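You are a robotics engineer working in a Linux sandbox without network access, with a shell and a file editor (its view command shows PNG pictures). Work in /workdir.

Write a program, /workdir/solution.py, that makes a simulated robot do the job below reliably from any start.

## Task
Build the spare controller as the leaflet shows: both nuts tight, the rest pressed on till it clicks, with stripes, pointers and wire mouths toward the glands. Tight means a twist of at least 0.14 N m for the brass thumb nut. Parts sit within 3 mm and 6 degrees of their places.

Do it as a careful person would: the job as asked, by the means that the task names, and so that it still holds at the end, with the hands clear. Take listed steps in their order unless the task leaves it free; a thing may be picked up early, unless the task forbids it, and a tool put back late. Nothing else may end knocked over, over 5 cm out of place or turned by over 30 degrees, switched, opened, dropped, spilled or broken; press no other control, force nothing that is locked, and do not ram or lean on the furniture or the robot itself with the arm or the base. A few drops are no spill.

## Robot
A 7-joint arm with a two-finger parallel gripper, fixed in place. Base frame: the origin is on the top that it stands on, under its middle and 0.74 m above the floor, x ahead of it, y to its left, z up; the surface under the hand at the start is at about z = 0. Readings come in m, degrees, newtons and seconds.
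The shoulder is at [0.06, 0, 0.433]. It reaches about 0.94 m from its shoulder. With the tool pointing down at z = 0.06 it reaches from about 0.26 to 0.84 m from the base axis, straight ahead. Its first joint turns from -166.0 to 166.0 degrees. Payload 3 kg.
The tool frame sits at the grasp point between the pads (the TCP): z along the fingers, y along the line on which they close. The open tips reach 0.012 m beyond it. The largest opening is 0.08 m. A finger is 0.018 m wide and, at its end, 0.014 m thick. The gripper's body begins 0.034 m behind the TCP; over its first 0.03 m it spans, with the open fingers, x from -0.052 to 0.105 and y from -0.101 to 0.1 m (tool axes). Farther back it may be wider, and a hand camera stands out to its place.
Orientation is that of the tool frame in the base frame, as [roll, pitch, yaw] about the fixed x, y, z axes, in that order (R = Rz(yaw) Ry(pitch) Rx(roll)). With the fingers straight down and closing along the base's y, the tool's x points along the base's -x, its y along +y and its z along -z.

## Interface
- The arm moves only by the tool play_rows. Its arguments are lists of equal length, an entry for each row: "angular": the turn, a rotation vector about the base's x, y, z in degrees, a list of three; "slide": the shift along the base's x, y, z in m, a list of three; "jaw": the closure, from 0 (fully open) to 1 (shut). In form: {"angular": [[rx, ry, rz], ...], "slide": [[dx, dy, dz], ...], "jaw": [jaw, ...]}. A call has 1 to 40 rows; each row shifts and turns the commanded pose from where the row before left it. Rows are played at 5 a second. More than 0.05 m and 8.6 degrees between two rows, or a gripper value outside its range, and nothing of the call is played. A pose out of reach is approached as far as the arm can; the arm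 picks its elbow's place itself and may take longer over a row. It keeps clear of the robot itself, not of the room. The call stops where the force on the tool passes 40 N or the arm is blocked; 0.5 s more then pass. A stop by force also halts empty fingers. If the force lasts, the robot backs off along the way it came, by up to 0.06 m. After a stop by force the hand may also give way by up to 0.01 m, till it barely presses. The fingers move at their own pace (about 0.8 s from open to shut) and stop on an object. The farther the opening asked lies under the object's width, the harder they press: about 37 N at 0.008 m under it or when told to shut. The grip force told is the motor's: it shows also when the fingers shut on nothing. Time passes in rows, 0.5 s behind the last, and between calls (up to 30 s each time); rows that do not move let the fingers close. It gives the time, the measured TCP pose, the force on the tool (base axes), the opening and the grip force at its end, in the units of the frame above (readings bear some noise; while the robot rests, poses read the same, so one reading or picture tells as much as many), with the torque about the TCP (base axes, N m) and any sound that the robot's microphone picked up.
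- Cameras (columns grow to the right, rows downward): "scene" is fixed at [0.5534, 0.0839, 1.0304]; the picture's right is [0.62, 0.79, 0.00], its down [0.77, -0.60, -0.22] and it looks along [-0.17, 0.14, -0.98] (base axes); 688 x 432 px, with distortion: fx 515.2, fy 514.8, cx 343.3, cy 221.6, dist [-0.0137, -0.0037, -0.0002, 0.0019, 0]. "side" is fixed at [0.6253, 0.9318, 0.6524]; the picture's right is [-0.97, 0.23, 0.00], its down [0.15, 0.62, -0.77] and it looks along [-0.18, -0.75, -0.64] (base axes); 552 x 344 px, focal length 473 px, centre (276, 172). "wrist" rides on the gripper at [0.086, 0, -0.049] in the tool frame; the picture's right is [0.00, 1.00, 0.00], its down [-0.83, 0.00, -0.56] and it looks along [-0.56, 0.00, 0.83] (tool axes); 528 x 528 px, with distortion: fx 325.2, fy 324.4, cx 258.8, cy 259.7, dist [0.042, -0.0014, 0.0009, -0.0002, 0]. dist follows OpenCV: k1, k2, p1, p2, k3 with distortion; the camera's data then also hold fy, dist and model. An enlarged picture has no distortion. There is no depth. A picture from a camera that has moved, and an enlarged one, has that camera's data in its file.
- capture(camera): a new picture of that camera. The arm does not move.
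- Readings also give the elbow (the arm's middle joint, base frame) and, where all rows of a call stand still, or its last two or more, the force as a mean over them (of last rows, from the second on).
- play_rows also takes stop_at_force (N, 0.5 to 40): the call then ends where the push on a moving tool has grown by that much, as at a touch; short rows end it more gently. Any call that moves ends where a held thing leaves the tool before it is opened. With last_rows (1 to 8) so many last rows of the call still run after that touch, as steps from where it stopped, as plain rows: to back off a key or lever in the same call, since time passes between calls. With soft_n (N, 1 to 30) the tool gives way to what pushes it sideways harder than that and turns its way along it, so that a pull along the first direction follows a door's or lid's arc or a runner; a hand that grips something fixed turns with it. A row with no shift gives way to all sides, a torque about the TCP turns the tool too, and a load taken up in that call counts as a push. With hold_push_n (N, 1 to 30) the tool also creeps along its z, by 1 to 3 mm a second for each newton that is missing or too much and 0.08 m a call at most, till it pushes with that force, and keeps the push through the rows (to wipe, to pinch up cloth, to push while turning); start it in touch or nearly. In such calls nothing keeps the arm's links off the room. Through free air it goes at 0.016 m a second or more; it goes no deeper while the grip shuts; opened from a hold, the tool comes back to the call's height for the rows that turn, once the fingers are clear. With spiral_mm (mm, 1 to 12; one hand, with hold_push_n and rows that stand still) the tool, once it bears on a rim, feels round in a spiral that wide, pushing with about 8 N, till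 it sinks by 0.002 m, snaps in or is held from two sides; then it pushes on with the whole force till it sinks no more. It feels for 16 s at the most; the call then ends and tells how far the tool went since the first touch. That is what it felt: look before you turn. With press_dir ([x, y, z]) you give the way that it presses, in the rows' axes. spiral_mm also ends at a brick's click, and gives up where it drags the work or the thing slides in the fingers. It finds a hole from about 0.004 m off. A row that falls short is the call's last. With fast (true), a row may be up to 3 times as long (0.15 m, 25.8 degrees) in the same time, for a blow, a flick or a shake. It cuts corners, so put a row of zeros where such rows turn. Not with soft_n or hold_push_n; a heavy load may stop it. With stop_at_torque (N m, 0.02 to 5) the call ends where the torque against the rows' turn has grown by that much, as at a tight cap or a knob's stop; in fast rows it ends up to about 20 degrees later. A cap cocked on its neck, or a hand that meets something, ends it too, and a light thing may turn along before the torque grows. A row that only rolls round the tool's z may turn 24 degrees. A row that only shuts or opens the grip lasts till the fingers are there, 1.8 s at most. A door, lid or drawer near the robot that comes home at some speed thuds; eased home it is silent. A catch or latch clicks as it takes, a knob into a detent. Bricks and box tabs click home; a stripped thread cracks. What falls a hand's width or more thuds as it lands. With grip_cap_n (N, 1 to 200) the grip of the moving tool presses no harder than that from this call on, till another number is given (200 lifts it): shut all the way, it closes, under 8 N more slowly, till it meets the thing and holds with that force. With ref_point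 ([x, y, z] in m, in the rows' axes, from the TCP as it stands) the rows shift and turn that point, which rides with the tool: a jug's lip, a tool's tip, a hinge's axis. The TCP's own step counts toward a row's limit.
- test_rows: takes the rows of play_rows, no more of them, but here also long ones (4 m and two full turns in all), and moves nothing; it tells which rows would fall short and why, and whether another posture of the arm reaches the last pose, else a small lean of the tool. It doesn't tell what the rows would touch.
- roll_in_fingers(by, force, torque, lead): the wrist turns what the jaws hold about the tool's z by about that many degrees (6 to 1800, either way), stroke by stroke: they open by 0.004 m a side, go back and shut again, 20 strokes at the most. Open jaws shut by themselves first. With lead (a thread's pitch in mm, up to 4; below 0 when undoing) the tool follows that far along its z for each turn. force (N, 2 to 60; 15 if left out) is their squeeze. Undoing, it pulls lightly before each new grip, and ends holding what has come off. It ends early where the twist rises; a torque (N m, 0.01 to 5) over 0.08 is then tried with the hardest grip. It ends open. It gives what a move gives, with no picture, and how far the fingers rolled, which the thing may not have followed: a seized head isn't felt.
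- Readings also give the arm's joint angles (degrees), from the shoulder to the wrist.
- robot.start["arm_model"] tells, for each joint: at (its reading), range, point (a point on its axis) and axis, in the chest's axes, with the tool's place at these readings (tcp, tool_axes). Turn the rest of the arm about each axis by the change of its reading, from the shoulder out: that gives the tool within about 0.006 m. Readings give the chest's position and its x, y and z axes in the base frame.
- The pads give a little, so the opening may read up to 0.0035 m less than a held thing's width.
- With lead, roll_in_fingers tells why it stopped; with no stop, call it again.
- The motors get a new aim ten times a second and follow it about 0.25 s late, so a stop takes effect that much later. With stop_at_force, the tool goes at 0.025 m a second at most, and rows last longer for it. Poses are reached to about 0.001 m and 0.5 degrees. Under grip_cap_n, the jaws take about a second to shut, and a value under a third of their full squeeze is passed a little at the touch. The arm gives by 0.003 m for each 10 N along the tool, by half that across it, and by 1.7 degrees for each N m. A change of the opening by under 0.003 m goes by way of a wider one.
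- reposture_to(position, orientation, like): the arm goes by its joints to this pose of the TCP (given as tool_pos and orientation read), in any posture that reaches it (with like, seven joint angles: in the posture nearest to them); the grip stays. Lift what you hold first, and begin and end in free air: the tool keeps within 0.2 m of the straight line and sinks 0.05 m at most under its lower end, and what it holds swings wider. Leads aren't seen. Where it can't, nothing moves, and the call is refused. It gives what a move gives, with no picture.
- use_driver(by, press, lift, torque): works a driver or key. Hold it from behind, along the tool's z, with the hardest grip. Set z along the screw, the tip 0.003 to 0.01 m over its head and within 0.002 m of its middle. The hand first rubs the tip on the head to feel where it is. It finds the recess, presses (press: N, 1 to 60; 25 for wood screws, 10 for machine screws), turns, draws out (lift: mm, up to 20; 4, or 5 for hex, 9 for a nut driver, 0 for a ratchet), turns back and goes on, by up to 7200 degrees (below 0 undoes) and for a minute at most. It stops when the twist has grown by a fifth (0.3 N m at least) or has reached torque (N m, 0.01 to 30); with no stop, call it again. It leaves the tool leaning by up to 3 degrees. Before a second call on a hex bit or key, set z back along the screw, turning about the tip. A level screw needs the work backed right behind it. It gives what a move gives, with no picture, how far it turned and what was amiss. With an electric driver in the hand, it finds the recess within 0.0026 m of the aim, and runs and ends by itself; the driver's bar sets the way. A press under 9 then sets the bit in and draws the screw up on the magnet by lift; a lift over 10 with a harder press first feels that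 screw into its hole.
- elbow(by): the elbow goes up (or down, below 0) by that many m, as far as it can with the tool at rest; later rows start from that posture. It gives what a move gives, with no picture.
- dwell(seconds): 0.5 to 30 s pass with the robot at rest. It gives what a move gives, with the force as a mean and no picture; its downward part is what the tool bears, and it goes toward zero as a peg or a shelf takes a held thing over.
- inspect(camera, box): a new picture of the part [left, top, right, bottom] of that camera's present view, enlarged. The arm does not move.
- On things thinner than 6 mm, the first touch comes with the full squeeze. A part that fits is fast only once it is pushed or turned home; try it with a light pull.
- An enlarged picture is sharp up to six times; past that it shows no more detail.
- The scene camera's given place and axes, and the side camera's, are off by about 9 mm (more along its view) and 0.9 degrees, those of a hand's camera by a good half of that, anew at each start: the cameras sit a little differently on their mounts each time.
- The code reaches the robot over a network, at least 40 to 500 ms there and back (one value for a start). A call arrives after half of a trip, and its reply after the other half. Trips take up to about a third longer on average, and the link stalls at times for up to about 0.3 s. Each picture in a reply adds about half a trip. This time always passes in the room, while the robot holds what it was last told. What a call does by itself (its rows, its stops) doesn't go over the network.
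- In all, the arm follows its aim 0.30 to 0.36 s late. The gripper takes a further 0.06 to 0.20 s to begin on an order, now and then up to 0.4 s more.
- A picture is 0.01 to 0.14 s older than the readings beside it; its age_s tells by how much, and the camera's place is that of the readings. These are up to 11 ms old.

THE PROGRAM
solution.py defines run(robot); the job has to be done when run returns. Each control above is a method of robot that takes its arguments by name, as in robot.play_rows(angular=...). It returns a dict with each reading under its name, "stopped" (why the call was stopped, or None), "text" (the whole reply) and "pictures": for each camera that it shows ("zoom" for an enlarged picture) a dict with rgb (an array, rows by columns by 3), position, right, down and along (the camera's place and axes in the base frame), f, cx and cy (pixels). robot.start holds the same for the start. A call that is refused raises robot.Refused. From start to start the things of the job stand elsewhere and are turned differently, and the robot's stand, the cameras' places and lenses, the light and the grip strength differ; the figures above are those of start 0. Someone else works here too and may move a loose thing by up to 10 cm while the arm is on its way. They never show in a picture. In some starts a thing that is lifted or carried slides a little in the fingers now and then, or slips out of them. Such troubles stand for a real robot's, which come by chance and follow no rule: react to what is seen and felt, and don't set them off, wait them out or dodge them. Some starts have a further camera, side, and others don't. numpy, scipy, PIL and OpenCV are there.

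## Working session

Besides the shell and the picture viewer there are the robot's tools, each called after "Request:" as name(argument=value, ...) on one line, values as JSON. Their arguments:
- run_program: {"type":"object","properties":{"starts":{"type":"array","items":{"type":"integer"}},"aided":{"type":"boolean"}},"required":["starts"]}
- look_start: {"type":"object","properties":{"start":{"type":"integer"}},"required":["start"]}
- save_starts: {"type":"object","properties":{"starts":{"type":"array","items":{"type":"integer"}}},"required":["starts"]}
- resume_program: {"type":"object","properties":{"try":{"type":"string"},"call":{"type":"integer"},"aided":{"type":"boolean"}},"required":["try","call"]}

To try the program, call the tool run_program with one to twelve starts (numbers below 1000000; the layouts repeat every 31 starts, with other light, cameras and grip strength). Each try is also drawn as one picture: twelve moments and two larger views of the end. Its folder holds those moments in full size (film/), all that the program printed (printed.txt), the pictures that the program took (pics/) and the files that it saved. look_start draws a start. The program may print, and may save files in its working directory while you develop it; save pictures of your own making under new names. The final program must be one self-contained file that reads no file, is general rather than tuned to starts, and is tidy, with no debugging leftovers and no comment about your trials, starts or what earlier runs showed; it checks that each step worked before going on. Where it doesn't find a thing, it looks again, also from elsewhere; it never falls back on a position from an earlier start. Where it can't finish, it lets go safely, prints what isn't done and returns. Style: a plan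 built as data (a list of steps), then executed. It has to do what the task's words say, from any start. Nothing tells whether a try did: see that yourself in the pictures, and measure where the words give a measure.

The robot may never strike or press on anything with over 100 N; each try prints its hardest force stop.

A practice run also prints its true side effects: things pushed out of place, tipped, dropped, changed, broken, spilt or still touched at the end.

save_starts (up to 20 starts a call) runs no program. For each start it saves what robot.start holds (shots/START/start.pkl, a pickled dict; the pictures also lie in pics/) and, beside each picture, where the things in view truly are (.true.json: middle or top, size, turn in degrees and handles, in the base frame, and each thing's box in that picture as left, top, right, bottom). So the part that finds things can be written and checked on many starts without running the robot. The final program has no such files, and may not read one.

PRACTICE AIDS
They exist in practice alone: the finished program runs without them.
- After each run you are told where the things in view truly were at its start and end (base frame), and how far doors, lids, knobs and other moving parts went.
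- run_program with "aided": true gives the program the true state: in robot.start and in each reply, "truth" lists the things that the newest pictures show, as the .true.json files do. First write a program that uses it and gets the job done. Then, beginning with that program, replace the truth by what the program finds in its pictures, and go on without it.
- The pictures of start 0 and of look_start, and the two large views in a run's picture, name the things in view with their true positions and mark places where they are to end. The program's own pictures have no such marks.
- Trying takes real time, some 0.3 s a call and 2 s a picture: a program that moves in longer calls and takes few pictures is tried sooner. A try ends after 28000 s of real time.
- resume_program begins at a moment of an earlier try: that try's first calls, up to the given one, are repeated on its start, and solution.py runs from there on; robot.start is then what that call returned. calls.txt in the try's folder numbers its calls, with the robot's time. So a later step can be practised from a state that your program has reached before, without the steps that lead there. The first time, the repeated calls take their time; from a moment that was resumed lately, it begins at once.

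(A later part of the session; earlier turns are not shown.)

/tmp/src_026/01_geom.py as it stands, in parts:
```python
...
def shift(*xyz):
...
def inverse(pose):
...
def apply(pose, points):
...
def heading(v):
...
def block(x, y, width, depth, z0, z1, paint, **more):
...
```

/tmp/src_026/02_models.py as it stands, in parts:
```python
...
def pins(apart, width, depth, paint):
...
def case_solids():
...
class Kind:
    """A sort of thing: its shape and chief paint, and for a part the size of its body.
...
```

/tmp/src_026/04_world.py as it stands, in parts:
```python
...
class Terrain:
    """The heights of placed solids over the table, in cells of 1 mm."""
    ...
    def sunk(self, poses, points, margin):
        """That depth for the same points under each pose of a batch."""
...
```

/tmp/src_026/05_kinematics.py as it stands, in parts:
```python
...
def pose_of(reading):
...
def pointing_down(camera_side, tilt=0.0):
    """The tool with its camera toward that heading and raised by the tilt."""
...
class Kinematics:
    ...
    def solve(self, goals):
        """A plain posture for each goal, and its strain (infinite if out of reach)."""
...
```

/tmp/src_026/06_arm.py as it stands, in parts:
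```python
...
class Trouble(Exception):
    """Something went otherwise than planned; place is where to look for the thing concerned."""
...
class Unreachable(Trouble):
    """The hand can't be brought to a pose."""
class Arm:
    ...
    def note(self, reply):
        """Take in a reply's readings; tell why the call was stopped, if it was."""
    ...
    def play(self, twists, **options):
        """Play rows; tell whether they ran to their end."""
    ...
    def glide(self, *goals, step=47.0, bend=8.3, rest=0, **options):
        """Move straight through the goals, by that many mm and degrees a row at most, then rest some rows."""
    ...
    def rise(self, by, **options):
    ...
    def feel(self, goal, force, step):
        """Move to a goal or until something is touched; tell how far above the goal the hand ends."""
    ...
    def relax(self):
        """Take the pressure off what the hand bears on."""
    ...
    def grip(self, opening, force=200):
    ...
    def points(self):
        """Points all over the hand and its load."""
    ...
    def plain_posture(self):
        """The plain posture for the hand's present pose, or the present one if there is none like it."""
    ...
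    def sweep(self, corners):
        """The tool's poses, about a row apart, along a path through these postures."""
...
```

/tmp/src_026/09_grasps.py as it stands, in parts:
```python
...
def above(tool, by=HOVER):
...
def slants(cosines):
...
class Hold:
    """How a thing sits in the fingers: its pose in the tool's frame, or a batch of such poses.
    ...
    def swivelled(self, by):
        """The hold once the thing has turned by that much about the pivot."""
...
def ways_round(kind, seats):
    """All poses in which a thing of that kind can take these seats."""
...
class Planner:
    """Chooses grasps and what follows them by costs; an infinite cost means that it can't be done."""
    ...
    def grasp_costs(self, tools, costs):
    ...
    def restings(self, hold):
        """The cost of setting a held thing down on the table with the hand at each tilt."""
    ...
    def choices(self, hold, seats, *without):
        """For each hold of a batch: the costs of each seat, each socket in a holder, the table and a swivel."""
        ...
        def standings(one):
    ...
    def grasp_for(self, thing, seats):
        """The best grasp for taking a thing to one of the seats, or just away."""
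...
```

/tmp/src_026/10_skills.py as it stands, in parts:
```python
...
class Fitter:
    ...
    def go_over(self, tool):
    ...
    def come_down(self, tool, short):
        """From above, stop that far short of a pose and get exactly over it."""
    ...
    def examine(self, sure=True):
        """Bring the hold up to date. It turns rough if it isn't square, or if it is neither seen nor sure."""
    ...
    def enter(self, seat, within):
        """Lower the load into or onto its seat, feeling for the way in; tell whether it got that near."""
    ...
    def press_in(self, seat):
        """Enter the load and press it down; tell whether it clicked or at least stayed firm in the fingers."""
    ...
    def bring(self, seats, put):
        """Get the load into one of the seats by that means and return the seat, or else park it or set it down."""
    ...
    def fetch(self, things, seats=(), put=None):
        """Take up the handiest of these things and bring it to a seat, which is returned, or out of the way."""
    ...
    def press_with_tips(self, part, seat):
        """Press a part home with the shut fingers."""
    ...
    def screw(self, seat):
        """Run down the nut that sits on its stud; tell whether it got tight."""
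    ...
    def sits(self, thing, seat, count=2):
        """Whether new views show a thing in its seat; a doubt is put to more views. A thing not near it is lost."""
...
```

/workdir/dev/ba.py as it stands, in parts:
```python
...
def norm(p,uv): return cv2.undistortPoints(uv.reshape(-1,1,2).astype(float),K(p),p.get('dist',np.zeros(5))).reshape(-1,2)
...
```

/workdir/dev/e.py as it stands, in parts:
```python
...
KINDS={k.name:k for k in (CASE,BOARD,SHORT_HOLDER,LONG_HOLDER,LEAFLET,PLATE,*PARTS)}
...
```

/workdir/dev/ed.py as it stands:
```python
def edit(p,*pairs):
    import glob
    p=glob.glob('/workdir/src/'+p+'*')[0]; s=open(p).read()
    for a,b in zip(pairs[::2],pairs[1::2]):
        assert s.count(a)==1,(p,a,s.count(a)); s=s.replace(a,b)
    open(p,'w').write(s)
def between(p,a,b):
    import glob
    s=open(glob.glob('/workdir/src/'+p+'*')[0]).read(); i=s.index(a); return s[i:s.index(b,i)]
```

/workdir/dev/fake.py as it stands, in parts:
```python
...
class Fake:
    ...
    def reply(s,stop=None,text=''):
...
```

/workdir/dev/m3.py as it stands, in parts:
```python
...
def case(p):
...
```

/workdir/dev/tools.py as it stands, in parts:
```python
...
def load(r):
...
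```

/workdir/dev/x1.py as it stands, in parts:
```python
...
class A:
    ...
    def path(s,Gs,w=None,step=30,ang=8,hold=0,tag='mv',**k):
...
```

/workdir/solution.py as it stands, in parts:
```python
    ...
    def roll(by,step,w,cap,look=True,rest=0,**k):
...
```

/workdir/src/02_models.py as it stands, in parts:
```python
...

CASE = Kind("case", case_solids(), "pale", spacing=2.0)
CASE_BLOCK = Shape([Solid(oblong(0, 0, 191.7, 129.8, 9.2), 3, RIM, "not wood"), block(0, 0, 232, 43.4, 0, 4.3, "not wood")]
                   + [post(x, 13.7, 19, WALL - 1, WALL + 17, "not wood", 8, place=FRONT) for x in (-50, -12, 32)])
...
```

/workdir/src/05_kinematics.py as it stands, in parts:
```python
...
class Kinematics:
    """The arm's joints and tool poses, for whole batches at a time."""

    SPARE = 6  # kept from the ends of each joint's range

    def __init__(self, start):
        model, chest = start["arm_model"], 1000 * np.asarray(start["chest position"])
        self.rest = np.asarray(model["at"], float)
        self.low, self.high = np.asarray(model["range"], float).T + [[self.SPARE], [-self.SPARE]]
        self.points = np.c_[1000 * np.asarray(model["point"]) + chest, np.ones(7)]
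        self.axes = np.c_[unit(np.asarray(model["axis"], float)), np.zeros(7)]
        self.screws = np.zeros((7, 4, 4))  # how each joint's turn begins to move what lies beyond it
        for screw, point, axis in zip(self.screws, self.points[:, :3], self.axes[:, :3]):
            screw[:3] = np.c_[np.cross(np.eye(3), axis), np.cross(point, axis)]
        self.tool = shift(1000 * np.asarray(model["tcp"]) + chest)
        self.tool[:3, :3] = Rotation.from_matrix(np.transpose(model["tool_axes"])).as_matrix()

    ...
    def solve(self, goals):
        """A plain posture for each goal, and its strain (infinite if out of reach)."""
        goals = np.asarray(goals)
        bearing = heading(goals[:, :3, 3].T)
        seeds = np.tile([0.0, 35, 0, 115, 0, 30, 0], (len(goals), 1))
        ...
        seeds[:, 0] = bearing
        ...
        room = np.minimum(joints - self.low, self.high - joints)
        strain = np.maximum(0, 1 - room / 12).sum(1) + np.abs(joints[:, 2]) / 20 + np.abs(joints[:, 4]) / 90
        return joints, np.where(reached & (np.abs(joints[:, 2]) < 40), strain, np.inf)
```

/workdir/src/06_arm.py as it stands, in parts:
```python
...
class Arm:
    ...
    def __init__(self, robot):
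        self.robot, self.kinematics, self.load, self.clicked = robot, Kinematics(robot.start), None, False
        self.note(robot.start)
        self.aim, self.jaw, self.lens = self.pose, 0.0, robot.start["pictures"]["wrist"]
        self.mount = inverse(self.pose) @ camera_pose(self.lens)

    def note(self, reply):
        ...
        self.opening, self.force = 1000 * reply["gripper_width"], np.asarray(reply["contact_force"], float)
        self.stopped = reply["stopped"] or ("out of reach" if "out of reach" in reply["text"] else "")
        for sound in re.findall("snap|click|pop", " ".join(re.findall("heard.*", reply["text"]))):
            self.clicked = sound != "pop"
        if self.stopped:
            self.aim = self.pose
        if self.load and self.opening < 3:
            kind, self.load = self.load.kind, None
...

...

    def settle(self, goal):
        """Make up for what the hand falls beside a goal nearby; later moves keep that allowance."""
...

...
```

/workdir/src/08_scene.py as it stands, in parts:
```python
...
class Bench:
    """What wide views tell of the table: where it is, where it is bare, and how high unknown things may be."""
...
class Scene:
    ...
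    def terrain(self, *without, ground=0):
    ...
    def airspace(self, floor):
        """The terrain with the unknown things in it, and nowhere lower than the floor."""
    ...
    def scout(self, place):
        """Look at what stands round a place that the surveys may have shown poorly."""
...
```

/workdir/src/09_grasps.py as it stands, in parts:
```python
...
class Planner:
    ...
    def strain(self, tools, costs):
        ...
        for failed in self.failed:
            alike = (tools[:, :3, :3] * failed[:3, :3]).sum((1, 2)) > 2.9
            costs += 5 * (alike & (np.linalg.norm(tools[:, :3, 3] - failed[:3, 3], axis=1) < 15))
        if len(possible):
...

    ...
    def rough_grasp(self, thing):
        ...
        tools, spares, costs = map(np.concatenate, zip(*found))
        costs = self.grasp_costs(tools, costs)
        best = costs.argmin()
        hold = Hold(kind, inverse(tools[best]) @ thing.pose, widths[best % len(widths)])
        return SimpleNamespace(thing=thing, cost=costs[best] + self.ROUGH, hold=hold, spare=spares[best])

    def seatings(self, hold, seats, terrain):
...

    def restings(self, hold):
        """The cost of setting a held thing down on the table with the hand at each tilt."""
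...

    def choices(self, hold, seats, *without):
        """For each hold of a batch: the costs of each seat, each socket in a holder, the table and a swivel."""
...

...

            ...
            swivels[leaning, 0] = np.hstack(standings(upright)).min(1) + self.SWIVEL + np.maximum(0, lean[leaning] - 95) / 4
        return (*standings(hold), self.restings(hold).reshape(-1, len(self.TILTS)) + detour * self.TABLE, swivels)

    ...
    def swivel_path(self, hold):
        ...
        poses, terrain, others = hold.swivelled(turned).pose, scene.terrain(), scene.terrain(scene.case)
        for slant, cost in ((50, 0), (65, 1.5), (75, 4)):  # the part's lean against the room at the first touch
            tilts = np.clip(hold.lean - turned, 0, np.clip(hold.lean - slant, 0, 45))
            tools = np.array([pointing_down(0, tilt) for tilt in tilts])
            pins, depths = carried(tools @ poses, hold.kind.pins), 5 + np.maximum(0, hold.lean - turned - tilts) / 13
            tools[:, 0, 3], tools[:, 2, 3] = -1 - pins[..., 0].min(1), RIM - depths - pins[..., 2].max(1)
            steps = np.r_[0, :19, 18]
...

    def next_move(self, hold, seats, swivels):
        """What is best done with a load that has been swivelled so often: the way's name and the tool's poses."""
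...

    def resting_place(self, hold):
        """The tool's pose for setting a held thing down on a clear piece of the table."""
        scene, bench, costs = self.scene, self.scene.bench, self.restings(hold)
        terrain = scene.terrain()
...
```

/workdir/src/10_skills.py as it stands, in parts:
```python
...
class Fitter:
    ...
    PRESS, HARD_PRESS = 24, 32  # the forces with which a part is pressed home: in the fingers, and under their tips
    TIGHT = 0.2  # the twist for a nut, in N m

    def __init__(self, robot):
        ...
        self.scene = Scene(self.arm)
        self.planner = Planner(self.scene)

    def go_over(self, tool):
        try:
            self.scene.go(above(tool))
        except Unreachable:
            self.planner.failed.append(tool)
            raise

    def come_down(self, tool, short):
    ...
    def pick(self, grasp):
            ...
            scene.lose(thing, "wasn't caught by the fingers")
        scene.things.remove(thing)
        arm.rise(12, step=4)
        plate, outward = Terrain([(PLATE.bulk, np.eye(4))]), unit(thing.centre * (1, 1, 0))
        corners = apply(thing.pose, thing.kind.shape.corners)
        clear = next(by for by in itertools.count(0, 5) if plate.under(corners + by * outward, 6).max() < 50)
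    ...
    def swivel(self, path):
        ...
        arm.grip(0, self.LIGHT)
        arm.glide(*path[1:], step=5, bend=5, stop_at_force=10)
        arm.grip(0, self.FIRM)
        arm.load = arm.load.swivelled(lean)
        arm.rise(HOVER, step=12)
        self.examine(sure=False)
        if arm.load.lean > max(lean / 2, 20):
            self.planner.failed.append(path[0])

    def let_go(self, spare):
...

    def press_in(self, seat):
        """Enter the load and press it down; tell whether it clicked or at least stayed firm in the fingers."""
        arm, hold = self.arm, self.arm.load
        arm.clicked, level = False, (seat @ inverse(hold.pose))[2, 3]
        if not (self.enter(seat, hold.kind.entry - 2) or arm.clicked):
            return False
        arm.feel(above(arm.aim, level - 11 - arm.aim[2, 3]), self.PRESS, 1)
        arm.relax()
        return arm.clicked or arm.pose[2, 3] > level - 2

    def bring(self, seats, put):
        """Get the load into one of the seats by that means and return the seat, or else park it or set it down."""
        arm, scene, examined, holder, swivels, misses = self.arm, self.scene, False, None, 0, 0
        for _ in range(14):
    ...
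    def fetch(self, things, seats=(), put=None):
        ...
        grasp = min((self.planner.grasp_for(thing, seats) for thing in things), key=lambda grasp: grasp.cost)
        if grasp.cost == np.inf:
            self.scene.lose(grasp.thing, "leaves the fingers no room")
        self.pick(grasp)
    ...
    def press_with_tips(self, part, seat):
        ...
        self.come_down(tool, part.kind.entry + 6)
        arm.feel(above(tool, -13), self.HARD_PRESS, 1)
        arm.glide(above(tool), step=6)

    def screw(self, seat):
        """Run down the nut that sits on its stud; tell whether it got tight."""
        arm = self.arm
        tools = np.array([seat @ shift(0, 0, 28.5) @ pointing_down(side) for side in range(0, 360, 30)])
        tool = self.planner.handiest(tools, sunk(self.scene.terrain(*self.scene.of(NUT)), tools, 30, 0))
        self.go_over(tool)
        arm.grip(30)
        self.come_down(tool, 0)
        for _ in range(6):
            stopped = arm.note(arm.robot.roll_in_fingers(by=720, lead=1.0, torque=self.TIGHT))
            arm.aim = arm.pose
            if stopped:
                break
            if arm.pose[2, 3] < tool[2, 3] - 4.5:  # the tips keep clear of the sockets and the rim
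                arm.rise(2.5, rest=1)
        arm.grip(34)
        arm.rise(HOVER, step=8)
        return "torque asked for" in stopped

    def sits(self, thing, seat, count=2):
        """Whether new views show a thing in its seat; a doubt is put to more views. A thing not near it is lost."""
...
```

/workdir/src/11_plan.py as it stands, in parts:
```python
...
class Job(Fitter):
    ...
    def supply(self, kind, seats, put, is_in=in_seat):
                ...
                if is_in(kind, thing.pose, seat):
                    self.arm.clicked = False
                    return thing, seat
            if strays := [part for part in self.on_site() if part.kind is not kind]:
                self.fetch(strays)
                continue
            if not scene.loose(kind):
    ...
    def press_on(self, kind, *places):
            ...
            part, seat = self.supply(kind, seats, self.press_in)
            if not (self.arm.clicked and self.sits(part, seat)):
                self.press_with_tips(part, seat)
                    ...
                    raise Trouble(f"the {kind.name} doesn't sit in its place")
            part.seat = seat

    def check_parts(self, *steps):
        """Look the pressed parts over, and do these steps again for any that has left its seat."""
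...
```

```bash
cd /workdir; wc -l solution.py; tail -45 solution.py; cat runs/029_start94/printed.txt | cut -c1-250 | head -50; python3 -c "
import pickle;d=pickle.load(open('shots/0/start.pkl','rb'));print(d['arm_model']['range']);print(d['text'][-900:])"
```

```text
25 solution.py
import numpy as np
BORING=('t','tool_pos','orientation','contact_force','ft_torque','gripper_width','grasp_force','joint angles','elbow','chest position','chest axes','stops so far',"joints allow a turn about the tool's z of",'mean force')
def run(robot):
    S={'r':robot.start}
    def nut():
        r=robot.capture(camera='wrist'); T=[t for t in r['truth'] if 'nut' in t['name'] and abs(t['centre'][0]-.624)<.01]
        return T and (T[0]['centre'][2],T[0]['yaw'],T[0]['tilt'])
    def show(w,r,look=True):
        S['r']=r; print(w,round(r['t']),*np.round(np.array(r['tool_pos'])*1000,1),'yaw',r['orientation'][2],'w',round(r['gripper_width']*1000,1),'g',r['grasp_force'],'F',*r['contact_force'],'T',r['ft_torque'][2],'J',*np.round(r['joint angles']).astype(int)[[2,6]],' | '.join(l[:40]+'..'+l[-30:] for l in r['text'].split('\n') if l.split(':')[0] not in BORING),nut() if look else '')
    def roll(by,step,w,cap,look=True,rest=0,**k):
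        n=int(np.ceil(abs(by)/step)); r=robot.play_rows(angular=[[0,0,0]]+[[0,0,by/n]]*n+[[0,0,0]]*rest,slide=[[0,0,0]]*(n+1+rest),jaw=[1-w/80]*(n+1+rest),grip_cap_n=cap,**k); show(f'roll {by} {step} {cap} {k}',r,look); return r
    def back():
        by=(Y0-S['r']['orientation'][2]+20)%360-20; roll(by+.01,24,30,200,False,fast=True)
    d=.0415-S['r']['tool_pos'][2]; show('to',robot.play_rows(angular=[[0,0,0]]*3,slide=[[0,0,d/2]]*2+[[0,0,0]],jaw=[1-30/80]*3),False)
    roll(120,24,30,200,False,fast=True); Y0=S['r']['orientation'][2]
    stops=0
    for i in range(12):
        r=roll(-288,24,0,20,i>5,fast=i%2==1,stop_at_torque=.17)
        stops+=bool(r['stopped'])
        back()
        if stops==3: break
    for cap,st,T in ((20,24,.22),(15,24,.17),(23,24,.26),(23,8,.17),(23,12,.2),(200,24,.2),(200,24,.45)):
        roll(-96,24,30,200,False,fast=True); roll(72,24,0,200,True,fast=True); roll(.1,1,30,200,False); back()
        roll(-144,st,0,cap,fast=True,stop_at_torque=T); roll(.1,1,30,200,False); back()
    print(nut())
to 481 625.7 241.0 41.6 yaw -104.6 w 29.7 g 0.1 F -0.2 0.0 -0.4 T 0.01 J -9 -62  
roll 120 24 200 {'fast': True} 483 625.6 242.0 41.2 yaw 15.8 w 29.7 g 0.0 F 0.2 0.0 1.0 T 0.03 J 11 -158  
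roll -288 24 20 {'fast': False, 'stop_at_torque': 0.17} 487 624.5 242.2 40.2 yaw 87.3 w 18.0 g 17.1 F -1.3 2.0 0.3 T 0.03 J -35 81  
roll 288.51 24 200 {'fast': True} 490 624.7 241.3 41.4 yaw 16.2 w 30.0 g 0.0 F 0.3 0.2 0.1 T 0.02 J 11 -159  
roll -288 24 20 {'fast': True, 'stop_at_torque': 0.17} 495 624.4 242.6 40.9 yaw 87.7 w 18.2 g 16.7 F -1.3 2.5 -0.4 T 0.0 J -35 81  
roll 288.11 24 200 {'fast': True} 498 624.9 241.0 41.4 yaw 16.3 w 30.8 g 0.2 F -0.8 -0.7 -0.1 T 0.04 J 11 -159  
roll -288 24 20 {'fast': False, 'stop_at_torque': 0.17} 502 624.4 241.7 41.2 yaw 87.7 w 18.0 g 19.2 F -3.9 0.4 -0.4 T 0.03 J -36 80  
roll 288.11 24 200 {'fast': True} 506 624.7 241.6 41.6 yaw 16.2 w 30.1 g 0.0 F 0.0 0.3 0.2 T 0.0 J 11 -160  
roll -288 24 20 {'fast': True, 'stop_at_torque': 0.17} 510 624.4 241.5 41.5 yaw 87.8 w 18.1 g 19.0 F -4.7 -0.2 0.4 T -0.02 J -35 80  
roll 288.01 24 200 {'fast': True} 514 624.9 241.0 41.4 yaw 15.9 w 29.9 g 0.0 F 0.1 -0.7 -1.1 T -0.01 J 10 -160  
roll -288 24 20 {'fast': False, 'stop_at_torque': 0.17} 518 624.2 241.4 40.7 yaw 87.6 w 18.0 g 16.4 F -3.3 0.4 -1.0 T 0.01 J -36 80  
roll 288.21 24 200 {'fast': True} 522 625.4 240.6 41.5 yaw 16.3 w 30.3 g 0.0 F 0.3 0.1 -0.3 T -0.01 J 10 -160  
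roll -288 24 20 {'fast': True, 'stop_at_torque': 0.17} 526 624.6 241.6 40.7 yaw 87.8 w 18.2 g 19.0 F -2.5 -0.3 0.3 T 0.02 J -36 81  
roll 288.01 24 200 {'fast': True} 530 625.3 241.4 41.2 yaw 16.1 w 30.1 g 0.0 F -0.9 0.6 -0.3 T 0.03 J 10 -160  
roll -288 24 20 {'fast': False, 'stop_at_torque': 0.17} 534 624.3 241.7 40.6 yaw 88.0 w 18.0 g 18.6 F -3.9 0.1 0.7 T 0.0 J -36 80  (0.028, 71.0, 0)
roll 287.81 24 200 {'fast': True} 538 625.1 241.1 41.0 yaw 16.1 w 30.0 g 0.1 F -0.3 -0.2 -0.3 T -0.01 J 9 -161  
roll -288 24 20 {'fast': True, 'stop_at_torque': 0.17} 542 624.3 241.5 41.6 yaw 87.6 w 17.9 g 17.1 F -4.9 -2.8 -0.5 T 0.09 J -36 80  (0.027, -101.0, 0)
roll 288.21 24 200 {'fast': True} 546 625.3 240.9 41.2 yaw 16.4 w 30.3 g 0.0 F -0.1 0.5 -0.6 T 0.04 J 8 -162  
roll -288 24 20 {'fast': False, 'stop_at_torque': 0.17} 552 624.3 241.0 41.6 yaw 88.0 w 18.2 g 15.7 F -4.1 -1.1 1.1 T 0.11 J -36 80  (0.027, -103.0, 0)
roll 287.81 24 200 {'fast': True} 556 625.0 242.1 41.1 yaw 16.2 w 30.1 g 0.1 F -0.4 0.7 -0.6 T 0.0 J 9 -161  
roll -288 24 20 {'fast': True, 'stop_at_torque': 0.17} 562 624.4 241.2 41.3 yaw 87.8 w 18.2 g 15.7 F -2.8 -1.8 0.4 T 0.13 J -36 80  (0.027, -105.0, 0)
roll 288.01 24 200 {'fast': True} 566 625.2 241.9 41.3 yaw 16.0 w 30.3 g 0.0 F -0.6 0.1 0.0 T 0.0 J 9 -161  
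roll -288 24 20 {'fast': False, 'stop_at_torque': 0.17} 572 624.4 241.9 41.5 yaw 87.9 w 18.0 g 16.0 F -2.5 -1.8 0.7 T 0.11 J -36 80  (0.027, -106.0, 0)
roll 287.90999999999997 24 200 {'fast': True} 576 625.4 240.7 41.2 yaw 15.7 w 29.8 g 0.1 F 0.7 -0.1 -0.6 T -0.01 J 8 -162  
roll -288 24 20 {'fast': True, 'stop_at_torque': 0.17} 582 624.3 242.2 41.5 yaw 87.5 w 18.3 g 15.8 F -3.6 -1.7 0.5 T 0.08 J -36 81  (0.027, -107.0, 0)
roll 288.31 24 200 {'fast': True} 586 624.9 241.0 41.2 yaw 16.4 w 30.1 g 0.0 F 0.1 -0.6 0.4 T 0.0 J 8 -163  
roll -96 24 200 {'fast': True} 588 625.5 241.6 41.4 yaw -80.3 w 30.1 g 0.1 F -0.4 0.0 -0.7 T 0.0 J -8 -86  
roll 72 24 200 {'fast': True} 589 624.0 241.1 41.2 yaw -8.2 w 17.6 g 29.3 F -4.3 -1.7 2.1 T 0.01 J 4 -143  (0.028, -54.0, 0)
roll 0.1 1 200 {} 591 625.1 241.1 41.1 yaw -8.1 w 29.7 g 0.1 F -1.1 0.4 0.3 T 0.01 J 4 -143  
roll 23.91 24 200 {'fast': True} 592 625.2 241.3 41.7 yaw 15.8 w 29.7 g 0.1 F -0.4 -0.3 0.4 T -0.05 J 8 -161  
roll -144 24 20 {'fast': True, 'stop_at_torque': 0.22} 596 624.9 241.8 41.3 yaw -128.1 w 18.3 g 16.1 F -2.8 1.4 -0.5 T 0.09 J -16 -47  (0.027, -101.0, 0)
roll 0.1 1 200 {} 598 625.1 241.6 41.4 yaw -128.2 w 30.6 g 0.0 F 0.3 -0.9 0.5 T 0.02 J -16 -46  
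roll 144.01 24 200 {'fast': True} 600 625.5 241.7 41.7 yaw 16.5 w 30.6 g 0.0 F 0.7 0.4 0.3 T -0.01 J 8 -162  
roll -96 24 200 {'fast': True} 602 625.7 241.0 42.2 yaw -80.2 w 30.6 g 0.0 F 0.5 -1.2 -0.5 T 0.0 J -8 -85  
roll 72 24 200 {'fast': True} 603 624.9 241.3 41.9 yaw -8.1 w 17.7 g 29.0 F -1.4 -1.5 0.5 T -0.01 J 4 -143  (0.028, -29.0, 0)
roll 0.1 1 200 {} 605 624.9 241.3 41.8 yaw -8.0 w 30.0 g 0.1 F 0.3 0.8 0.4 T -0.03 J 4 -143  
roll 23.81 24 200 {'fast': True} 606 625.7 241.3 41.8 yaw 15.9 w 30.0 g 0.0 F 0.2 0.1 -1.0 T -0.01 J 8 -162  
roll -144 24 15 {'fast': True, 'stop_at_torque': 0.17} 609 625.0 242.0 41.4 yaw -128.2 w 18.7 g 15.6 F -2.1 2.1 1.0 T 0.09 J -16 -47  (0.027, -97.0, 0)
roll 0.1 1 200 {} 611 624.8 240.7 41.4 yaw -128.2 w 30.3 g 0.0 F 0.9 0.1 -0.7 T 0.0 J -16 -47  
roll 144.01 24 200 {'fast': True} 613 625.2 240.6 41.6 yaw 16.2 w 30.3 g 0.1 F 0.2 -0.1 0.4 T 0.01 J 9 -162  
roll -96 24 200 {'fast': True} 615 625.4 241.6 41.6 yaw -80.0 w 30.3 g 0.0 F -0.5 0.0 -0.1 T -0.02 J -9 -86  
roll 72 24 200 {'fast': True} 617 624.0 241.2 41.6 yaw -8.3 w 17.8 g 29.5 F -4.6 -1.5 1.8 T -0.02 J 4 -142  (0.028, -25.0, 0)
roll 0.1 1 200 {} 618 625.3 241.4 41.5 yaw -7.8 w 29.7 g 0.0 F -0.4 -0.2 -0.3 T -0.02 J 4 -143  
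roll 23.610000000000003 24 200 {'fast': True} 620 625.4 241.7 41.4 yaw 15.8 w 29.7 g 0.1 F -0.6 -0.6 -0.6 T 0.0 J 8 -161  
roll -144 24 23 {'fast': True, 'stop_at_torque': 0.26} 622 625.2 242.0 41.4 yaw -128.1 w 18.3 g 22.3 F -3.1 0.9 0.9 T 0.12 J -16 -47  (0.027, -104.0, 0)
roll 0.1 1 200 {} 624 625.5 241.4 41.5 yaw -128.2 w 30.2 g 0.1 F 0.9 0.4 0.8 T -0.04 J -16 -47  
roll 144.01 24 200 {'fast': True} 626 624.9 241.9 41.4 yaw 16.2 w 30.2 g 0.0 F -0.4 -1.4 0.2 T 0.01 J 9 -161  
roll -96 24 200 {'fast': True} 628 625.6 241.1 41.3 yaw -80.7 w 30.2 g 0.0 F -1.4 -0.4 0.8 T -0.04 J -8 -85  
roll 72 24 200 {'fast': True} 630 625.0 241.2 41.3 yaw -8.2 w 17.8 g 28.8 F -0.6 -1.1 0.9 T -0.04 J 4 -142  (0.028, -54.0, 0)
roll 0.1 1 200 {} 631 625.2 241.7 41.6 yaw -8.1 w 29.8 g 0.1 F 0.2 -0.5 0.2 T 0.03 J 4 -142  
[[-164.0, 164.0], [-99.0, 99.0], [-164.0, 164.0], [6.0, 174.0], [-164.0, 164.0], [-33.0, 179.0], [-209.0, 119.0]]
t: 0.0
tool_pos: [0.4945, 0.2621, 0.308]
orientation: [-180.0, 0.0, -180.0]
contact_force: [0.3, -0.5, 0.3]
ft_torque: [-0.02, 0.0, 0.0]
gripper_width: 0.08
grasp_force: 0.1
joint angles: [30.2, 3.2, 0.9, 134.5, -0.1, 42.3, 31.2]
elbow: [0.1472, 0.0518, 0.7444]
chest position: [-0.0, -0.0002, 0.433]
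chest axes: [[1.0, -0.0002, 0.0], [0.0002, 1.0, 0.0], [0.0, 0.0, 1.0]]
```

```bash
cd /workdir; cat runs/028_start94/printed.txt | cut -c1-250 | head -40; grep -h "joints allow" -r runs/026_start94/*.txt | head -3
```

```text
to 481 625.7 241.0 41.6 w 29.7 g 0.1 F -0.2 0.0 -0.4 T 0.01 J -9 -62  
roll 120 483 625.6 242.0 41.2 w 29.7 g 0.0 F 0.2 0.0 1.0 T 0.03 J 11 -158  
roll -240 486 623.8 241.9 40.3 w 18.1 g 14.0 F -3.2 1.1 0.3 T 0.03 J -28 38  
roll -40 489 624.2 242.2 40.5 w 17.9 g 28.9 F -2.0 1.8 0.2 T 0.04 J -34 74  (0.032, -9.0, 0)
roll 280 493 625.7 241.0 41.5 w 29.6 g 0.1 F -0.6 0.4 0.7 T -0.02 J 11 -158  
roll -240 496 623.8 241.6 40.9 w 18.3 g 13.7 F -3.3 2.3 -0.3 T 0.01 J -28 37  
roll -40 499 624.3 241.8 40.8 w 17.6 g 28.8 F -3.1 -0.9 0.5 T 0.02 J -34 74  (0.031, 80.0, 0)
roll 280 503 625.6 241.6 41.4 w 29.7 g 0.1 F -0.3 -0.1 -0.6 T 0.0 J 10 -158  
roll -240 506 624.1 241.3 40.7 w 18.1 g 13.1 F -3.3 1.7 0.0 T 0.01 J -28 38  
roll -40 509 624.3 241.4 40.7 w 17.9 g 28.4 F -3.7 0.4 -0.2 T 0.03 J -34 74  (0.03, 170.0, 0)
roll 280 513 624.9 240.9 41.1 w 29.9 g 0.0 F -0.7 0.8 -0.2 T 0.01 J 10 -160  
roll -240 517 624.5 241.3 40.4 w 18.0 g 13.3 F -3.8 0.1 -0.1 T 0.02 J -29 38  
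roll -40 520 624.6 241.3 40.4 w 17.7 g 28.9 F -3.5 -0.6 -0.5 T 0.03 J -35 74  (0.03, -100.0, 0)
roll 280 523 624.9 241.3 41.6 w 29.9 g 0.0 F 0.0 -0.3 0.2 T -0.01 J 9 -160  
roll -240 527 624.6 240.9 41.0 w 18.2 g 13.0 F -4.7 0.1 -0.7 T 0.04 J -30 37  
roll -40 530 624.4 240.8 40.9 w 17.6 g 29.2 F -4.6 -3.4 -0.9 T 0.0 J -34 74  (0.029, -11.0, 0)
roll 280 534 625.1 241.5 42.1 w 29.8 g 0.1 F 0.8 -0.2 0.3 T 0.01 J 10 -159  
roll -240 538 624.5 241.1 41.3 w 18.2 g 13.3 F -3.3 -0.8 -0.7 T -0.01 J -29 38  
roll -40 541 624.4 241.0 41.2 w 18.0 g 29.0 F -3.5 -2.5 0.7 T 0.02 J -35 74  (0.029, 79.0, 0)
roll 280 545 625.3 241.6 41.2 w 29.9 g 0.0 F -0.7 0.7 0.1 T 0.01 J 10 -159  
roll -240 548 624.2 241.4 40.9 w 18.6 g 13.4 F -2.4 1.1 0.6 T 0.03 J -30 37  (0.028, -151.0, 0)
roll -40 551 624.4 241.4 40.9 w 18.1 g 29.0 F -4.1 -0.2 0.0 T 0.02 J -34 74  (0.028, 169.0, 0)
roll 280 555 624.9 241.2 41.6 w 29.7 g 0.3 F -0.3 0.3 0.0 T 0.0 J 9 -160  
roll -240 558 624.6 241.0 40.8 w 17.9 g 13.5 F -3.7 -0.5 -0.5 T 0.01 J -30 37  (0.028, -61.0, 0)
roll -40 562 624.4 241.2 40.8 w 17.6 g 28.8 F -4.3 -3.2 0.1 T 0.1 J -34 74  (0.027, -98.0, 0)
roll 280 566 625.2 240.8 41.5 w 30.0 g 0.1 F -0.3 0.4 -0.1 T 0.0 J 10 -159  
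roll -240 570 624.8 240.4 41.6 w 18.8 g 15.1 F -1.9 -3.2 0.0 T 0.05 J -29 38  (0.027, -104.0, 0)
roll -40 572 624.6 241.0 41.6 w 18.0 g 28.3 F 0.0 -0.2 0.2 T -0.06 J -31 54 stopped in row 7: the torque grew by the..d pose is now the measured one (0.027, -106.0, 0)
dwell 574 624.6 241.0 41.6 w 17.9 g 28.2 F 0.6 0.3 0.3 T 0.06 J -31 54  
roll 50 577 625.0 241.0 41.6 w 17.9 g 28.6 F 0.6 1.0 0.1 T 0.0 J -24 10  (0.028, -60.0, 0)
roll 0.1 578 625.0 241.0 41.6 w 29.6 g 0.1 F -0.1 -0.3 0.5 T -0.02 J -24 10  
roll 20 580 624.5 240.7 41.6 w 29.6 g 0.1 F 0.2 0.3 0.5 T -0.02 J -20 -8  
roll -70 587 624.5 241.1 41.6 w 18.0 g 29.0 F 0.1 0.4 -0.1 T -0.05 J -26 26 stopped in row 21: the torque grew by th..d pose is now the measured one (0.027, -98.0, 0)
roll 50 590 624.4 241.1 41.7 w 17.8 g 29.2 F 0.7 -0.4 -0.6 T 0.0 J -19 -18  (0.028, -55.0, 0)
roll 0.1 591 624.3 241.1 41.5 w 29.5 g 0.1 F -0.1 0.3 0.8 T 0.0 J -19 -18  
roll 20 593 624.6 241.2 41.7 w 29.5 g 0.0 F -1.0 0.1 0.2 T -0.01 J -15 -34  
roll -70 604 624.3 241.2 41.7 w 18.0 g 29.2 F 0.2 -0.6 -0.9 T -0.03 J -25 24 stopped in row 36: the torque grew by th..d pose is now the measured one (0.027, -101.0, 0)
roll 50 607 624.3 241.0 41.7 w 18.0 g 28.6 F 0.5 0.2 -0.7 T -0.01 J -18 -19  (0.028, -54.0, 0)
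roll 0.1 608 624.3 241.0 41.7 w 29.7 g 0.0 F 0.1 0.4 0.6 T 0.02 J -18 -19  
roll 20 610 624.4 241.5 41.8 w 29.7 g 0.0 F 0.1 -1.2 0.0 T 0.0 J -14 -35  
```

```bash
cd /workdir/dev; python3 - <<'E'
from ed import *
edit('02','''CASE = Kind("case", case_solids(), "pale", spacing=2.0)
''','''CASE = Kind("case", case_solids(), "pale", spacing=2.0, bulk=case_solids()  # its corners are given a wide berth
            + [block(0, 63.3 * side, 191.7, 3.2, 3, RIM, "any") for side in (-1, 1)]
            + [block(94.2 * side, 0, 3.2, 129.8, 3, RIM, "any") for side in (-1, 1)])
''')
edit('05','''    SPARE = 6  # kept from the ends of each joint's range
''','''    SPARE = np.array([6, 6, 6, 4, 6, 9, 10])  # kept from the ends of each joint's range
''','''.T + [[self.SPARE], [-self.SPARE]]''','''.T + [self.SPARE, -self.SPARE]''',
'''np.abs(joints[:, 2]) / 20''','''np.abs(joints[:, 2]) / 10''')
edit('06','''        self.note(robot.start)
        self.aim, self.jaw, self.lens = self.pose, 0.0, robot.start["pictures"]["wrist"]
''','''        self.aim, self.jaw, self.lens = pose_of(robot.start), 0.0, robot.start["pictures"]["wrist"]
        self.note(robot.start)
''','''        self.stopped = reply["stopped"] or''','''        self.torque = np.asarray(reply["ft_torque"], float)
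        self.stopped = reply["stopped"] or''',
'''        if self.stopped:
            self.aim = self.pose
''','''        if self.stopped or np.greater(gap(self.aim, self.pose), (6, 3)).any() and np.linalg.norm(self.force) < 6:
            self.aim = self.pose
''','''    def settle(self, goal):''','''    def roll(self, by, opening, force=200, **options):
        """Set the fingers, then turn the hand quickly about the vertical; tell whether it got all the way."""
        self.jaw, count = 1 - opening / 80, int(abs(by) / 24.5) + 1
        return self.play(np.r_[self.STILL, [np.r_[0, 0, 0, Z * by / count]] * count], fast=True, grip_cap_n=force, **options)

    def settle(self, goal):''')
edit('09','''            alike = (tools[:, :3, :3] * failed[:3, :3]).sum((1, 2)) > 2.9
''','''            alike = (np.abs(tools[:, :3, 1] @ failed[:3, 1]) > 0.95) & (tools[:, :3, 2] @ failed[:3, 2] > 0.95)
''','''        costs = self.grasp_costs(tools, costs)
        best = costs.argmin()
        hold =''','''        costs = self.grasp_costs(tools, costs)
        possible = costs < np.inf
        costs[possible] += self.restings(kind, inverse(tools[possible]) @ thing.pose).min(-1)
        best = costs.argmin()
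        hold =''',
between('09','    def restings(self, hold):','    def choices('),'''    def restings(self, kind, poses):
        """For each pose of a thing in the fingers: the cost of setting it on the table with the hand at each tilt."""
        x, y, z = np.moveaxis(np.array([pointing_down(0, tilt)[2] for tilt in self.TILTS]) @ poses, -1, 0)[:3]
        flank = np.hypot(x, y) if kind.is_round else np.maximum(np.abs(x), np.abs(y))
        faces = (np.inf, 0, 8) if kind in HOLDERS else (0, 3, 8) if len(kind.pins) else (0, 9, 18)  # up, flank, down
        return (slants(np.stack([z, flank, -z], -1)) / 5 + faces).min(-1) + np.abs(self.TILTS) / 30

''','''        return (*standings(hold), self.restings(hold).reshape(-1, len(self.TILTS)) + detour * self.TABLE, swivels)''',
'''        restings = self.restings(hold.kind, hold.pose).reshape(-1, len(self.TILTS))
        return (*standings(hold), restings + detour * self.TABLE, swivels)''',
'''self.scene.bench, self.restings(hold)''','''self.scene.bench, self.restings(hold.kind, hold.pose)''',
'''        for slant, cost in ((50, 0), (65, 1.5), (75, 4)):  # the part's lean against the room at the first touch
''','''        for slant in (45, 55, 65, 75):  # the part's lean against the room at the first touch
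''','''            tools[:, 0, 3], tools[:, 2, 3] = -1 - pins''','''            lever = apply(tools[0], hold.pivot)[2] - pins[0, pins[0, :, 0].argmin(), 2]
            cost = 0.7 * max(0, 8 - lever) + (slant - 45) / 20 if lever > 3 else np.inf
            tools[:, 0, 3], tools[:, 2, 3] = -1 - pins''',
'''    def next_move(self''','''    def stroke(self, spot):
        """The pose at a spot from which the open hand can roll farthest clockwise, and how far that is."""
        tools = np.array([shift(spot) @ pointing_down(side) for side in range(0, 360, 24)])
        joints, strains = self.scene.arm.kinematics.solve(tools)
        room = sunk(self.scene.terrain(*self.scene.of(NUT), ground=0), tools, 30, 0) < 1
        usable = room & (strains < np.inf) & (joints[:, 6] > self.scene.arm.kinematics.low[6] + 19)
        runs = [list(run) for good, run in itertools.groupby(np.argsort(joints[:, 6]), lambda n: usable[n]) if good]
        longest = max(runs, key=len, default=())
        if len(longest) < 3:
            raise Unreachable("the hand has no room to turn the nut")
        return tools[longest[0]], 24 * (len(longest) - 1)

    def next_move(self''',', ground=0), tools, 30, 0)','), tools, 30, 0)')
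edit('10','''    TIGHT = 0.2  # the twist for a nut, in N m
''','''    TIGHT, NUT_GRIP = 0.18, 30  # the twist for a nut in N m, and a grip that slips before the thread could suffer
''','''        self.planner = Planner(self.scene)
''','''        self.planner = Planner(self.scene)
        self.clicks = []  # the seats in which a part was heard to click home

    def clicked(self, seat):
        return any(gap(seat, other)[0] < 8 for other in self.clicks)

    def forget_click(self, place):
        self.clicks = [seat for seat in self.clicks if gap(seat, place)[0] > 8]
''','''        scene.things.remove(thing)
        arm.rise(12, step=4)
''','''        scene.things.remove(thing)
        self.forget_click(thing.pose)
        arm.rise(12, step=4)
''','''        arm.glide(*path[1:], step=5, bend=5, stop_at_force=10)
        arm.grip(0, self.FIRM)
        arm.load = arm.load.swivelled(lean)
        arm.rise(HOVER, step=12)
        self.examine(sure=False)
        if arm.load.lean > max(lean / 2, 20):
            self.planner.failed.append(path[0])
''','''        jammed = not arm.glide(*path[1:], step=5, bend=5, stop_at_force=10) and "force" in arm.stopped
        arm.grip(0, self.FIRM)
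        arm.load = arm.load.swivelled(0 if jammed else lean)
        arm.rise(HOVER, step=12)
        self.examine(sure=False)
        if jammed:  # that may have twisted it between the pads
            arm.load = Hold(arm.load.kind, arm.load.pose, arm.opening)
        if jammed or arm.load.lean > max(lean / 2, 20):
            self.planner.failed.append(path[0])
''',between('10','    def press_in(self, seat):','    def bring('),'''    def press_in(self, seat):
        """Enter the load and press it down; tell whether it clicked or at least stayed firm in the fingers."""
        arm, hold = self.arm, self.arm.load
        arm.clicked, level = False, (seat @ inverse(hold.pose))[2, 3]
        self.forget_click(seat)
        entered = self.enter(seat, hold.kind.entry - 2)
        if entered and not arm.clicked:
            arm.feel(above(arm.aim, level - 11 - arm.aim[2, 3]), self.PRESS, 1)
            arm.relax()
        self.clicks += [seat] * arm.clicked
        return arm.clicked or entered and arm.pose[2, 3] > level - 2

''','''        if grasp.cost == np.inf:
''','''        if np.linalg.norm(grasp.thing.centre - self.scene.case.centre) > 350:
            self.scene.scout(grasp.thing.centre)
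            grasp = self.planner.grasp_for(grasp.thing, seats)
        if grasp.cost == np.inf:
''','''        arm.feel(above(tool, -13), self.HARD_PRESS, 1)
        arm.glide(above(tool), step=6)
''','''        arm.clicked = False
        arm.feel(above(tool, -13), self.HARD_PRESS, 1)
        self.clicks += [seat] * arm.clicked
        arm.glide(above(tool), step=6)
''',between('10','    def screw(self, seat):','    def sits('),'''    def screw(self, seat):
        """Run down the nut that sits on its stud, stroke by stroke; tell whether it got tight."""
        arm, (tool, stroke), resisted = self.arm, self.planner.stroke(apply(seat, 23.5 * Z)), 0
        self.go_over(tool)
        arm.grip(30)
        self.come_down(tool, 0)
        for _ in range(3300 // stroke + 2):
            arm.roll(-stroke, 0, self.NUT_GRIP, stop_at_torque=self.TIGHT)
            if not 15 < arm.opening < 22:
                break
            resisted += "torque" in arm.stopped or arm.torque[2] > 0.16
            arm.roll((heading(tool[:3, 0]) - heading(arm.aim[:3, 0]) + 20) % 360 - 20, 30)
            if resisted == 2:
                break
        arm.grip(30)
        arm.rise(HOVER, step=8)
        return resisted == 2

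''')
edit('11','''                    self.arm.clicked = False
''','',between('11','            if not (self.arm.clicked and self.sits(part, seat)):','            part.seat = seat\n\n    def check_parts'),
'''            if not (self.clicked(seat) and self.sits(part, seat)):
                self.press_with_tips(part, seat)
                if not self.sits(part, seat):
                    raise Trouble(f"the {kind.name} doesn't sit in its place")
            if not self.clicked(seat):
                self.fetch([part])
                raise Trouble(f"the {kind.name} didn't click and was taken off again")
''')
E
grep -h "torque grew" -r ../runs/028_start94/*.txt | head -2; grep -h -o "stopped in row[^|]*" ../runs/026_start9*/full.txt | sed 's/[0-9.]\+/N/g' | sed 's/##.*//' | sort | uniq -c; cat ../runs/028_start94/calls.txt | tail -5 | cut -c1-300
```

```text
roll -40 572 624.6 241.0 41.6 w 18.0 g 28.3 F 0.0 -0.2 0.2 T -0.06 J -31 54 stopped in row 7: the torque grew by the..d pose is now the measured one (0.027, -106.0, 0)
roll -70 587 624.5 241.1 41.6 w 18.0 g 29.0 F 0.1 0.4 -0.1 T -0.05 J -26 26 stopped in row 21: the torque grew by th..d pose is now the measured one (0.027, -98.0, 0)
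     39 stopped in row N: it sank and bears again, or is held from two sides; the commanded pose is now the measured one 
    140 stopped in row N: the force on the tool changed by as much as was asked; the commanded pose now lies on the row's line, as far along as the tool got 
      7 stopped in row N: the held thing left the tool; the commanded pose is now the measured one 
252 626.6 s play_rows
253 634.7 s play_rows
254 634.8 s capture
255 636.3 s play_rows
256 636.4 s capture
```

```bash
cd /workdir; cat runs/026_start99/printed.txt | cut -c1-200; cat dev/show dev/sq; grep -n "clear way" -B12 runs/026_start99/full.txt | cut -c1-200 | head -70
```

```text
[117 306] stock lacking [] 468 MB
[380 1356] relay: the relay isn't where it was expected
[401 1395] relay: the relay wasn't caught by the fingers
[408 1408] relay: the hand has no clear way
[441 1490] relay: the hand has no clear way
[800 2302] TIME LIMIT
[800 2302] end 204 pictures 2725 s real 247 s cpu 468 MB
#!/bin/sh
# show RUN from to : condensed log
awk -v a=$2 -v b=$3 '{ if ($1 ~ /^[0-9]+$/) n=$1; if (n>=a && n<=b) print }' runs/$1*/full.txt | grep -v -e ' [a-z_/]*go [0-9e]' -e '/settle ' | sed -e 's/the force on the tool changed by as much as was asked; the commanded pose now lies on the row.s line, as far along as the tool got/F/' -e "s/{'stop_at_force': /{s/" -e "s/{'grip_cap_n': /{g/" -e 's/mean force/mf/' -e 's/np.float64//' -e "s/{'hold_push_n': \([0-9]*\), 'spiral_mm': \([0-9.]*\), 'press_dir': [^}]*}/{SPIRAL \1 \2}/" -e 's/the tool went since the first touch/went/' | sed -e "s/ ##.*//" | cut -c1-240
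#!/bin/sh
# sq RUN step : very condensed
dev/st $1 "$2" | grep -v -e 'pick 1 {g' -e 'let_go' -e repost -e 'swivel 1 {g200' -e ' swivel [56] ' -e '/relax' -e 'come_down .*w[0-9.]* *$' -e '>> move seat' -e '>> move swivel' -e 'pick 1[67] {s4}.*w[0-9.]* *$' -e 'set_down 1[34] {s4}' -e ' screw ' -e 'STEP' | sed -e 's/ F\[[^]]*\]//' -e 's/stopped in row/sr/' | cut -c1-170
400-398 1391 pick 1 {'grip_cap_n': 200} [475.7 -64.4  72.4] t0 F[1.3, 1.1, 1.4] w36.2  ## J[-11, 31, 0, 146, -9, 2, -64] T[0.0, 0.02, -0.03] g0.1
401->> confirm relay [-0.3  0.1  0.  -0.   0.   0.1] 0.56 1.93 err [-0.2  0.4 -0.4] yaw 1 tilt 90/90
402-400 1394 pick/come_down 9 {'stop_at_force': 5} [475.2 -62.3  43.4] t0 F[0.2, 0.7, 0.8] w36.2  ## J[-10, 37, 0, 144, -9, -1, -64] T[-0.05, 0.09, -0.02] g0.3
403->> settled [ 0.51  0.28  0.3  -0.18  0.09  0.02]
404-401 1395 pick 17 {'stop_at_force': 4} [475.1 -61.2  40. ] t0 F[0.5, -0.3, 1.2] w36.2 stopped in row 3: the force on the tool changed by as much as was asked; the commanded pose now lies on the row
405->> relay: the relay wasn't caught by the fingers
406-402 1398 study/go 6  [473.6 -62.8 157.9] t0 F[-0.4, -0.3, -0.1] w36.2  ## J[-16, 15, 6, 152, -7, 14, -66] T[-0.02, -0.01, -0.02] g0.0
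407-403 1400 study/go 7  [442.7  29.4 190.9] t0 F[0.0, 0.3, -1.1] w36.2  ## J[-2, 4, 6, 159, -2, 16, -24] T[-0.02, -0.02, 0.01] g0.2
408-405 1404 study/go 16  [556.4   1.7 191.4] t0 F[-0.2, -0.2, 0.4] w36.2  ## J[-17, 18, 16, 138, -11, 26, -112] T[0.01, -0.03, -0.01] g0.0
409-407 1408 study/go 12  [ 381.4 -106.8  188.1] t20 F[-0.4, -0.5, 0.1] w36.2  ## J[-29, 2, 7, 160, 37, 32, -146] T[-0.02, -0.02, -0.03] g0.1
410->> study orange [476. -60.  15.] relay [476. -60.   9.] t90 err [-0.2  0.3 -0.3] yaw 1 tilt 90/90 like 1.64 sup 0.39
411->> grasp relay [476. -60.   9.] 6.3 lean 90 w 24 bite 8.8 spare 6.0 
412:>> relay: the hand has no clear way
--
424->> study black [400. 125.  13.] None sup 0.08
425-428 1458 study/go 7  [340.7 172.2 207.4] t20 F[-0.4, -0.2, -0.1] w36.2  ## J[33, 0, -2, 155, 1, 44, -180] T[-0.02, 0.01, 0.0] g0.0
426-430 1461 study/go 7  [250.6 243.3 171. ] t20 F[-0.2, -0.4, 0.1] w36.2  ## J[43, 5, 9, 159, -6, 36, -182] T[0.0, -0.02, 0.0] g0.1
427-432 1468 study/go 25  [417.2 107.2 172.6] t20 F[-0.4, -0.5, 0.5] w36.2  ## J[25, 8, -7, 156, 65, 22, -134] T[0.03, 0.01, 0.0] g0.0
428->> study black [316. 152.   4.] None sup 0.11
429-434 1476 study/go 19  [ 334.1 -259.2  197.4] t0 F[-0.5, -0.5, 0.6] w36.2  ## J[-12, 3, -30, 160, 3, 18, -106] T[0.04, 0.01, 0.01] g0.0
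430-435 1478 study/go reposture_to  [ 334.9 -261.1  196.2] t0 F[0.9, -0.1, 0.4] w36.2  ## J[-36, 3, -8, 160, 0, 18, -104] T[0.0, 0.03, 0.03] g0.1
431-437 1481 study/go 13  [ 194.1 -326.   190.4] t20 F[0.1, -0.4, 0.1] w36.2  ## J[-40, 2, -26, 161, 66, 21, -129] T[0.01, -0.01, -0.02] g0.1
432-438 1483 study/go reposture_to  [ 193.  -325.1  191.2] t20 F[0.3, -0.6, -1.1] w36.2  ## J[-40, 1, -26, 162, 66, 21, -129] T[-0.01, 0.0, 0.02] g0.0
433-440 1490 study/go 25  [ 329.2 -157.9  191.4] t20 F[-0.4, 0.8, 0.7] w36.2  ## J[-22, 1, -9, 158, 0, 40, -181] T[-0.02, 0.02, 0.0] g0.1
434->> study black [ 238. -223.   22.] None sup 0.07
435->> grasp relay [476. -60.   9.] 7.3 lean 90 w 24 bite 8.8 spare 6.0 
436:>> relay: the hand has no clear way
```

```bash
cd /workdir/dev; cat > r1.py <<'E'
import sys; sys.argv=sys.argv[:1]
from fake import *
import fake
S_=pickle.load(open('/workdir/runs/026_start99/states.pkl','rb')); st=[s for s in S_.values() if s['title']=='relay'][0]
D=load('026_start99'); fake.D0=D
R=Fake(); fake.JOB=J=Job(R); S=J.scene; S.things=[]
L=[l for l in D['log'] if l['n']==409][0]
for n,p in L['things']: S.add(KINDS[n],p)
S.case=S.of(CASE)[0]
B=S.bench=Bench.__new__(Bench); rows,columns=np.indices(np.array(Terrain.CELLS)//5); B.places=np.dstack([columns+.5,rows+.5,0*rows])*5+np.r_[Terrain.CORNER,0]
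B.heights=cv2.resize(np.int16(st['heights']),Terrain.CELLS[::-1],interpolation=cv2.INTER_NEAREST); B.bare,B.top=(np.unpackbits(st[k]).reshape(rows.shape)>0 for k in('bare','top'))
rel=[n for n,p in [l for l in D['log'] if l['n']>=415][0]['things']]
P=[p for l in D['log'] if 409<=l['n']<=420 for n,p in l['things'] if n=='relay'][0]
if not S.of(RELAY): S.add(RELAY,P)
J.arm.pose=J.arm.aim=[l for l in D['log'] if l['n']==408][0]['tool']; J.arm.joints=np.array([-29, 2, 7, 160, 37, 32, -146.]); J.arm.opening=36
seats=ways_round(RELAY,[S.of(BOARD)[0].pose@shift(-52,-2,10)])
for k in range(4):
    g=J.planner.grasp_for(S.of(RELAY)[0],seats); T=g.thing.pose@inverse(g.hold.pose); print(g.cost,T[:3,3],heading(T[:3,0]),T[:3,2])
    A=J.arm; goal=above(T); terrain=S.airspace(45); ends=(A.plain_posture(),A.kinematics.solve([goal])[0][0]); print(np.round(ends))
    for shares in ((0,0),(0,.2),(.2,.2),(0,1),(1,1)):
        over=[end+share*A.TUCKS*(A.TUCKED-end) for end,share in zip(ends,shares)]
        poses=np.r_[[A.pose],A.sweep([ends[0],*over,ends[1]]),[goal]]; print(shares,terrain.sunk(poses,A.points(),10).round().astype(int).tolist())
    J.planner.failed.append(T)
E
python3 r1.py 2>&1 | tail -40
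```

```text
Traceback (most recent call last):
  File "/workdir/dev/r1.py", line 7, in <module>
    L=[l for l in D['log'] if l['n']==409][0]
      ~~~~~~~~~~~~~~~~~~~~~~~~~~~~~~~~~~~~^^^
IndexError: list index out of range
```

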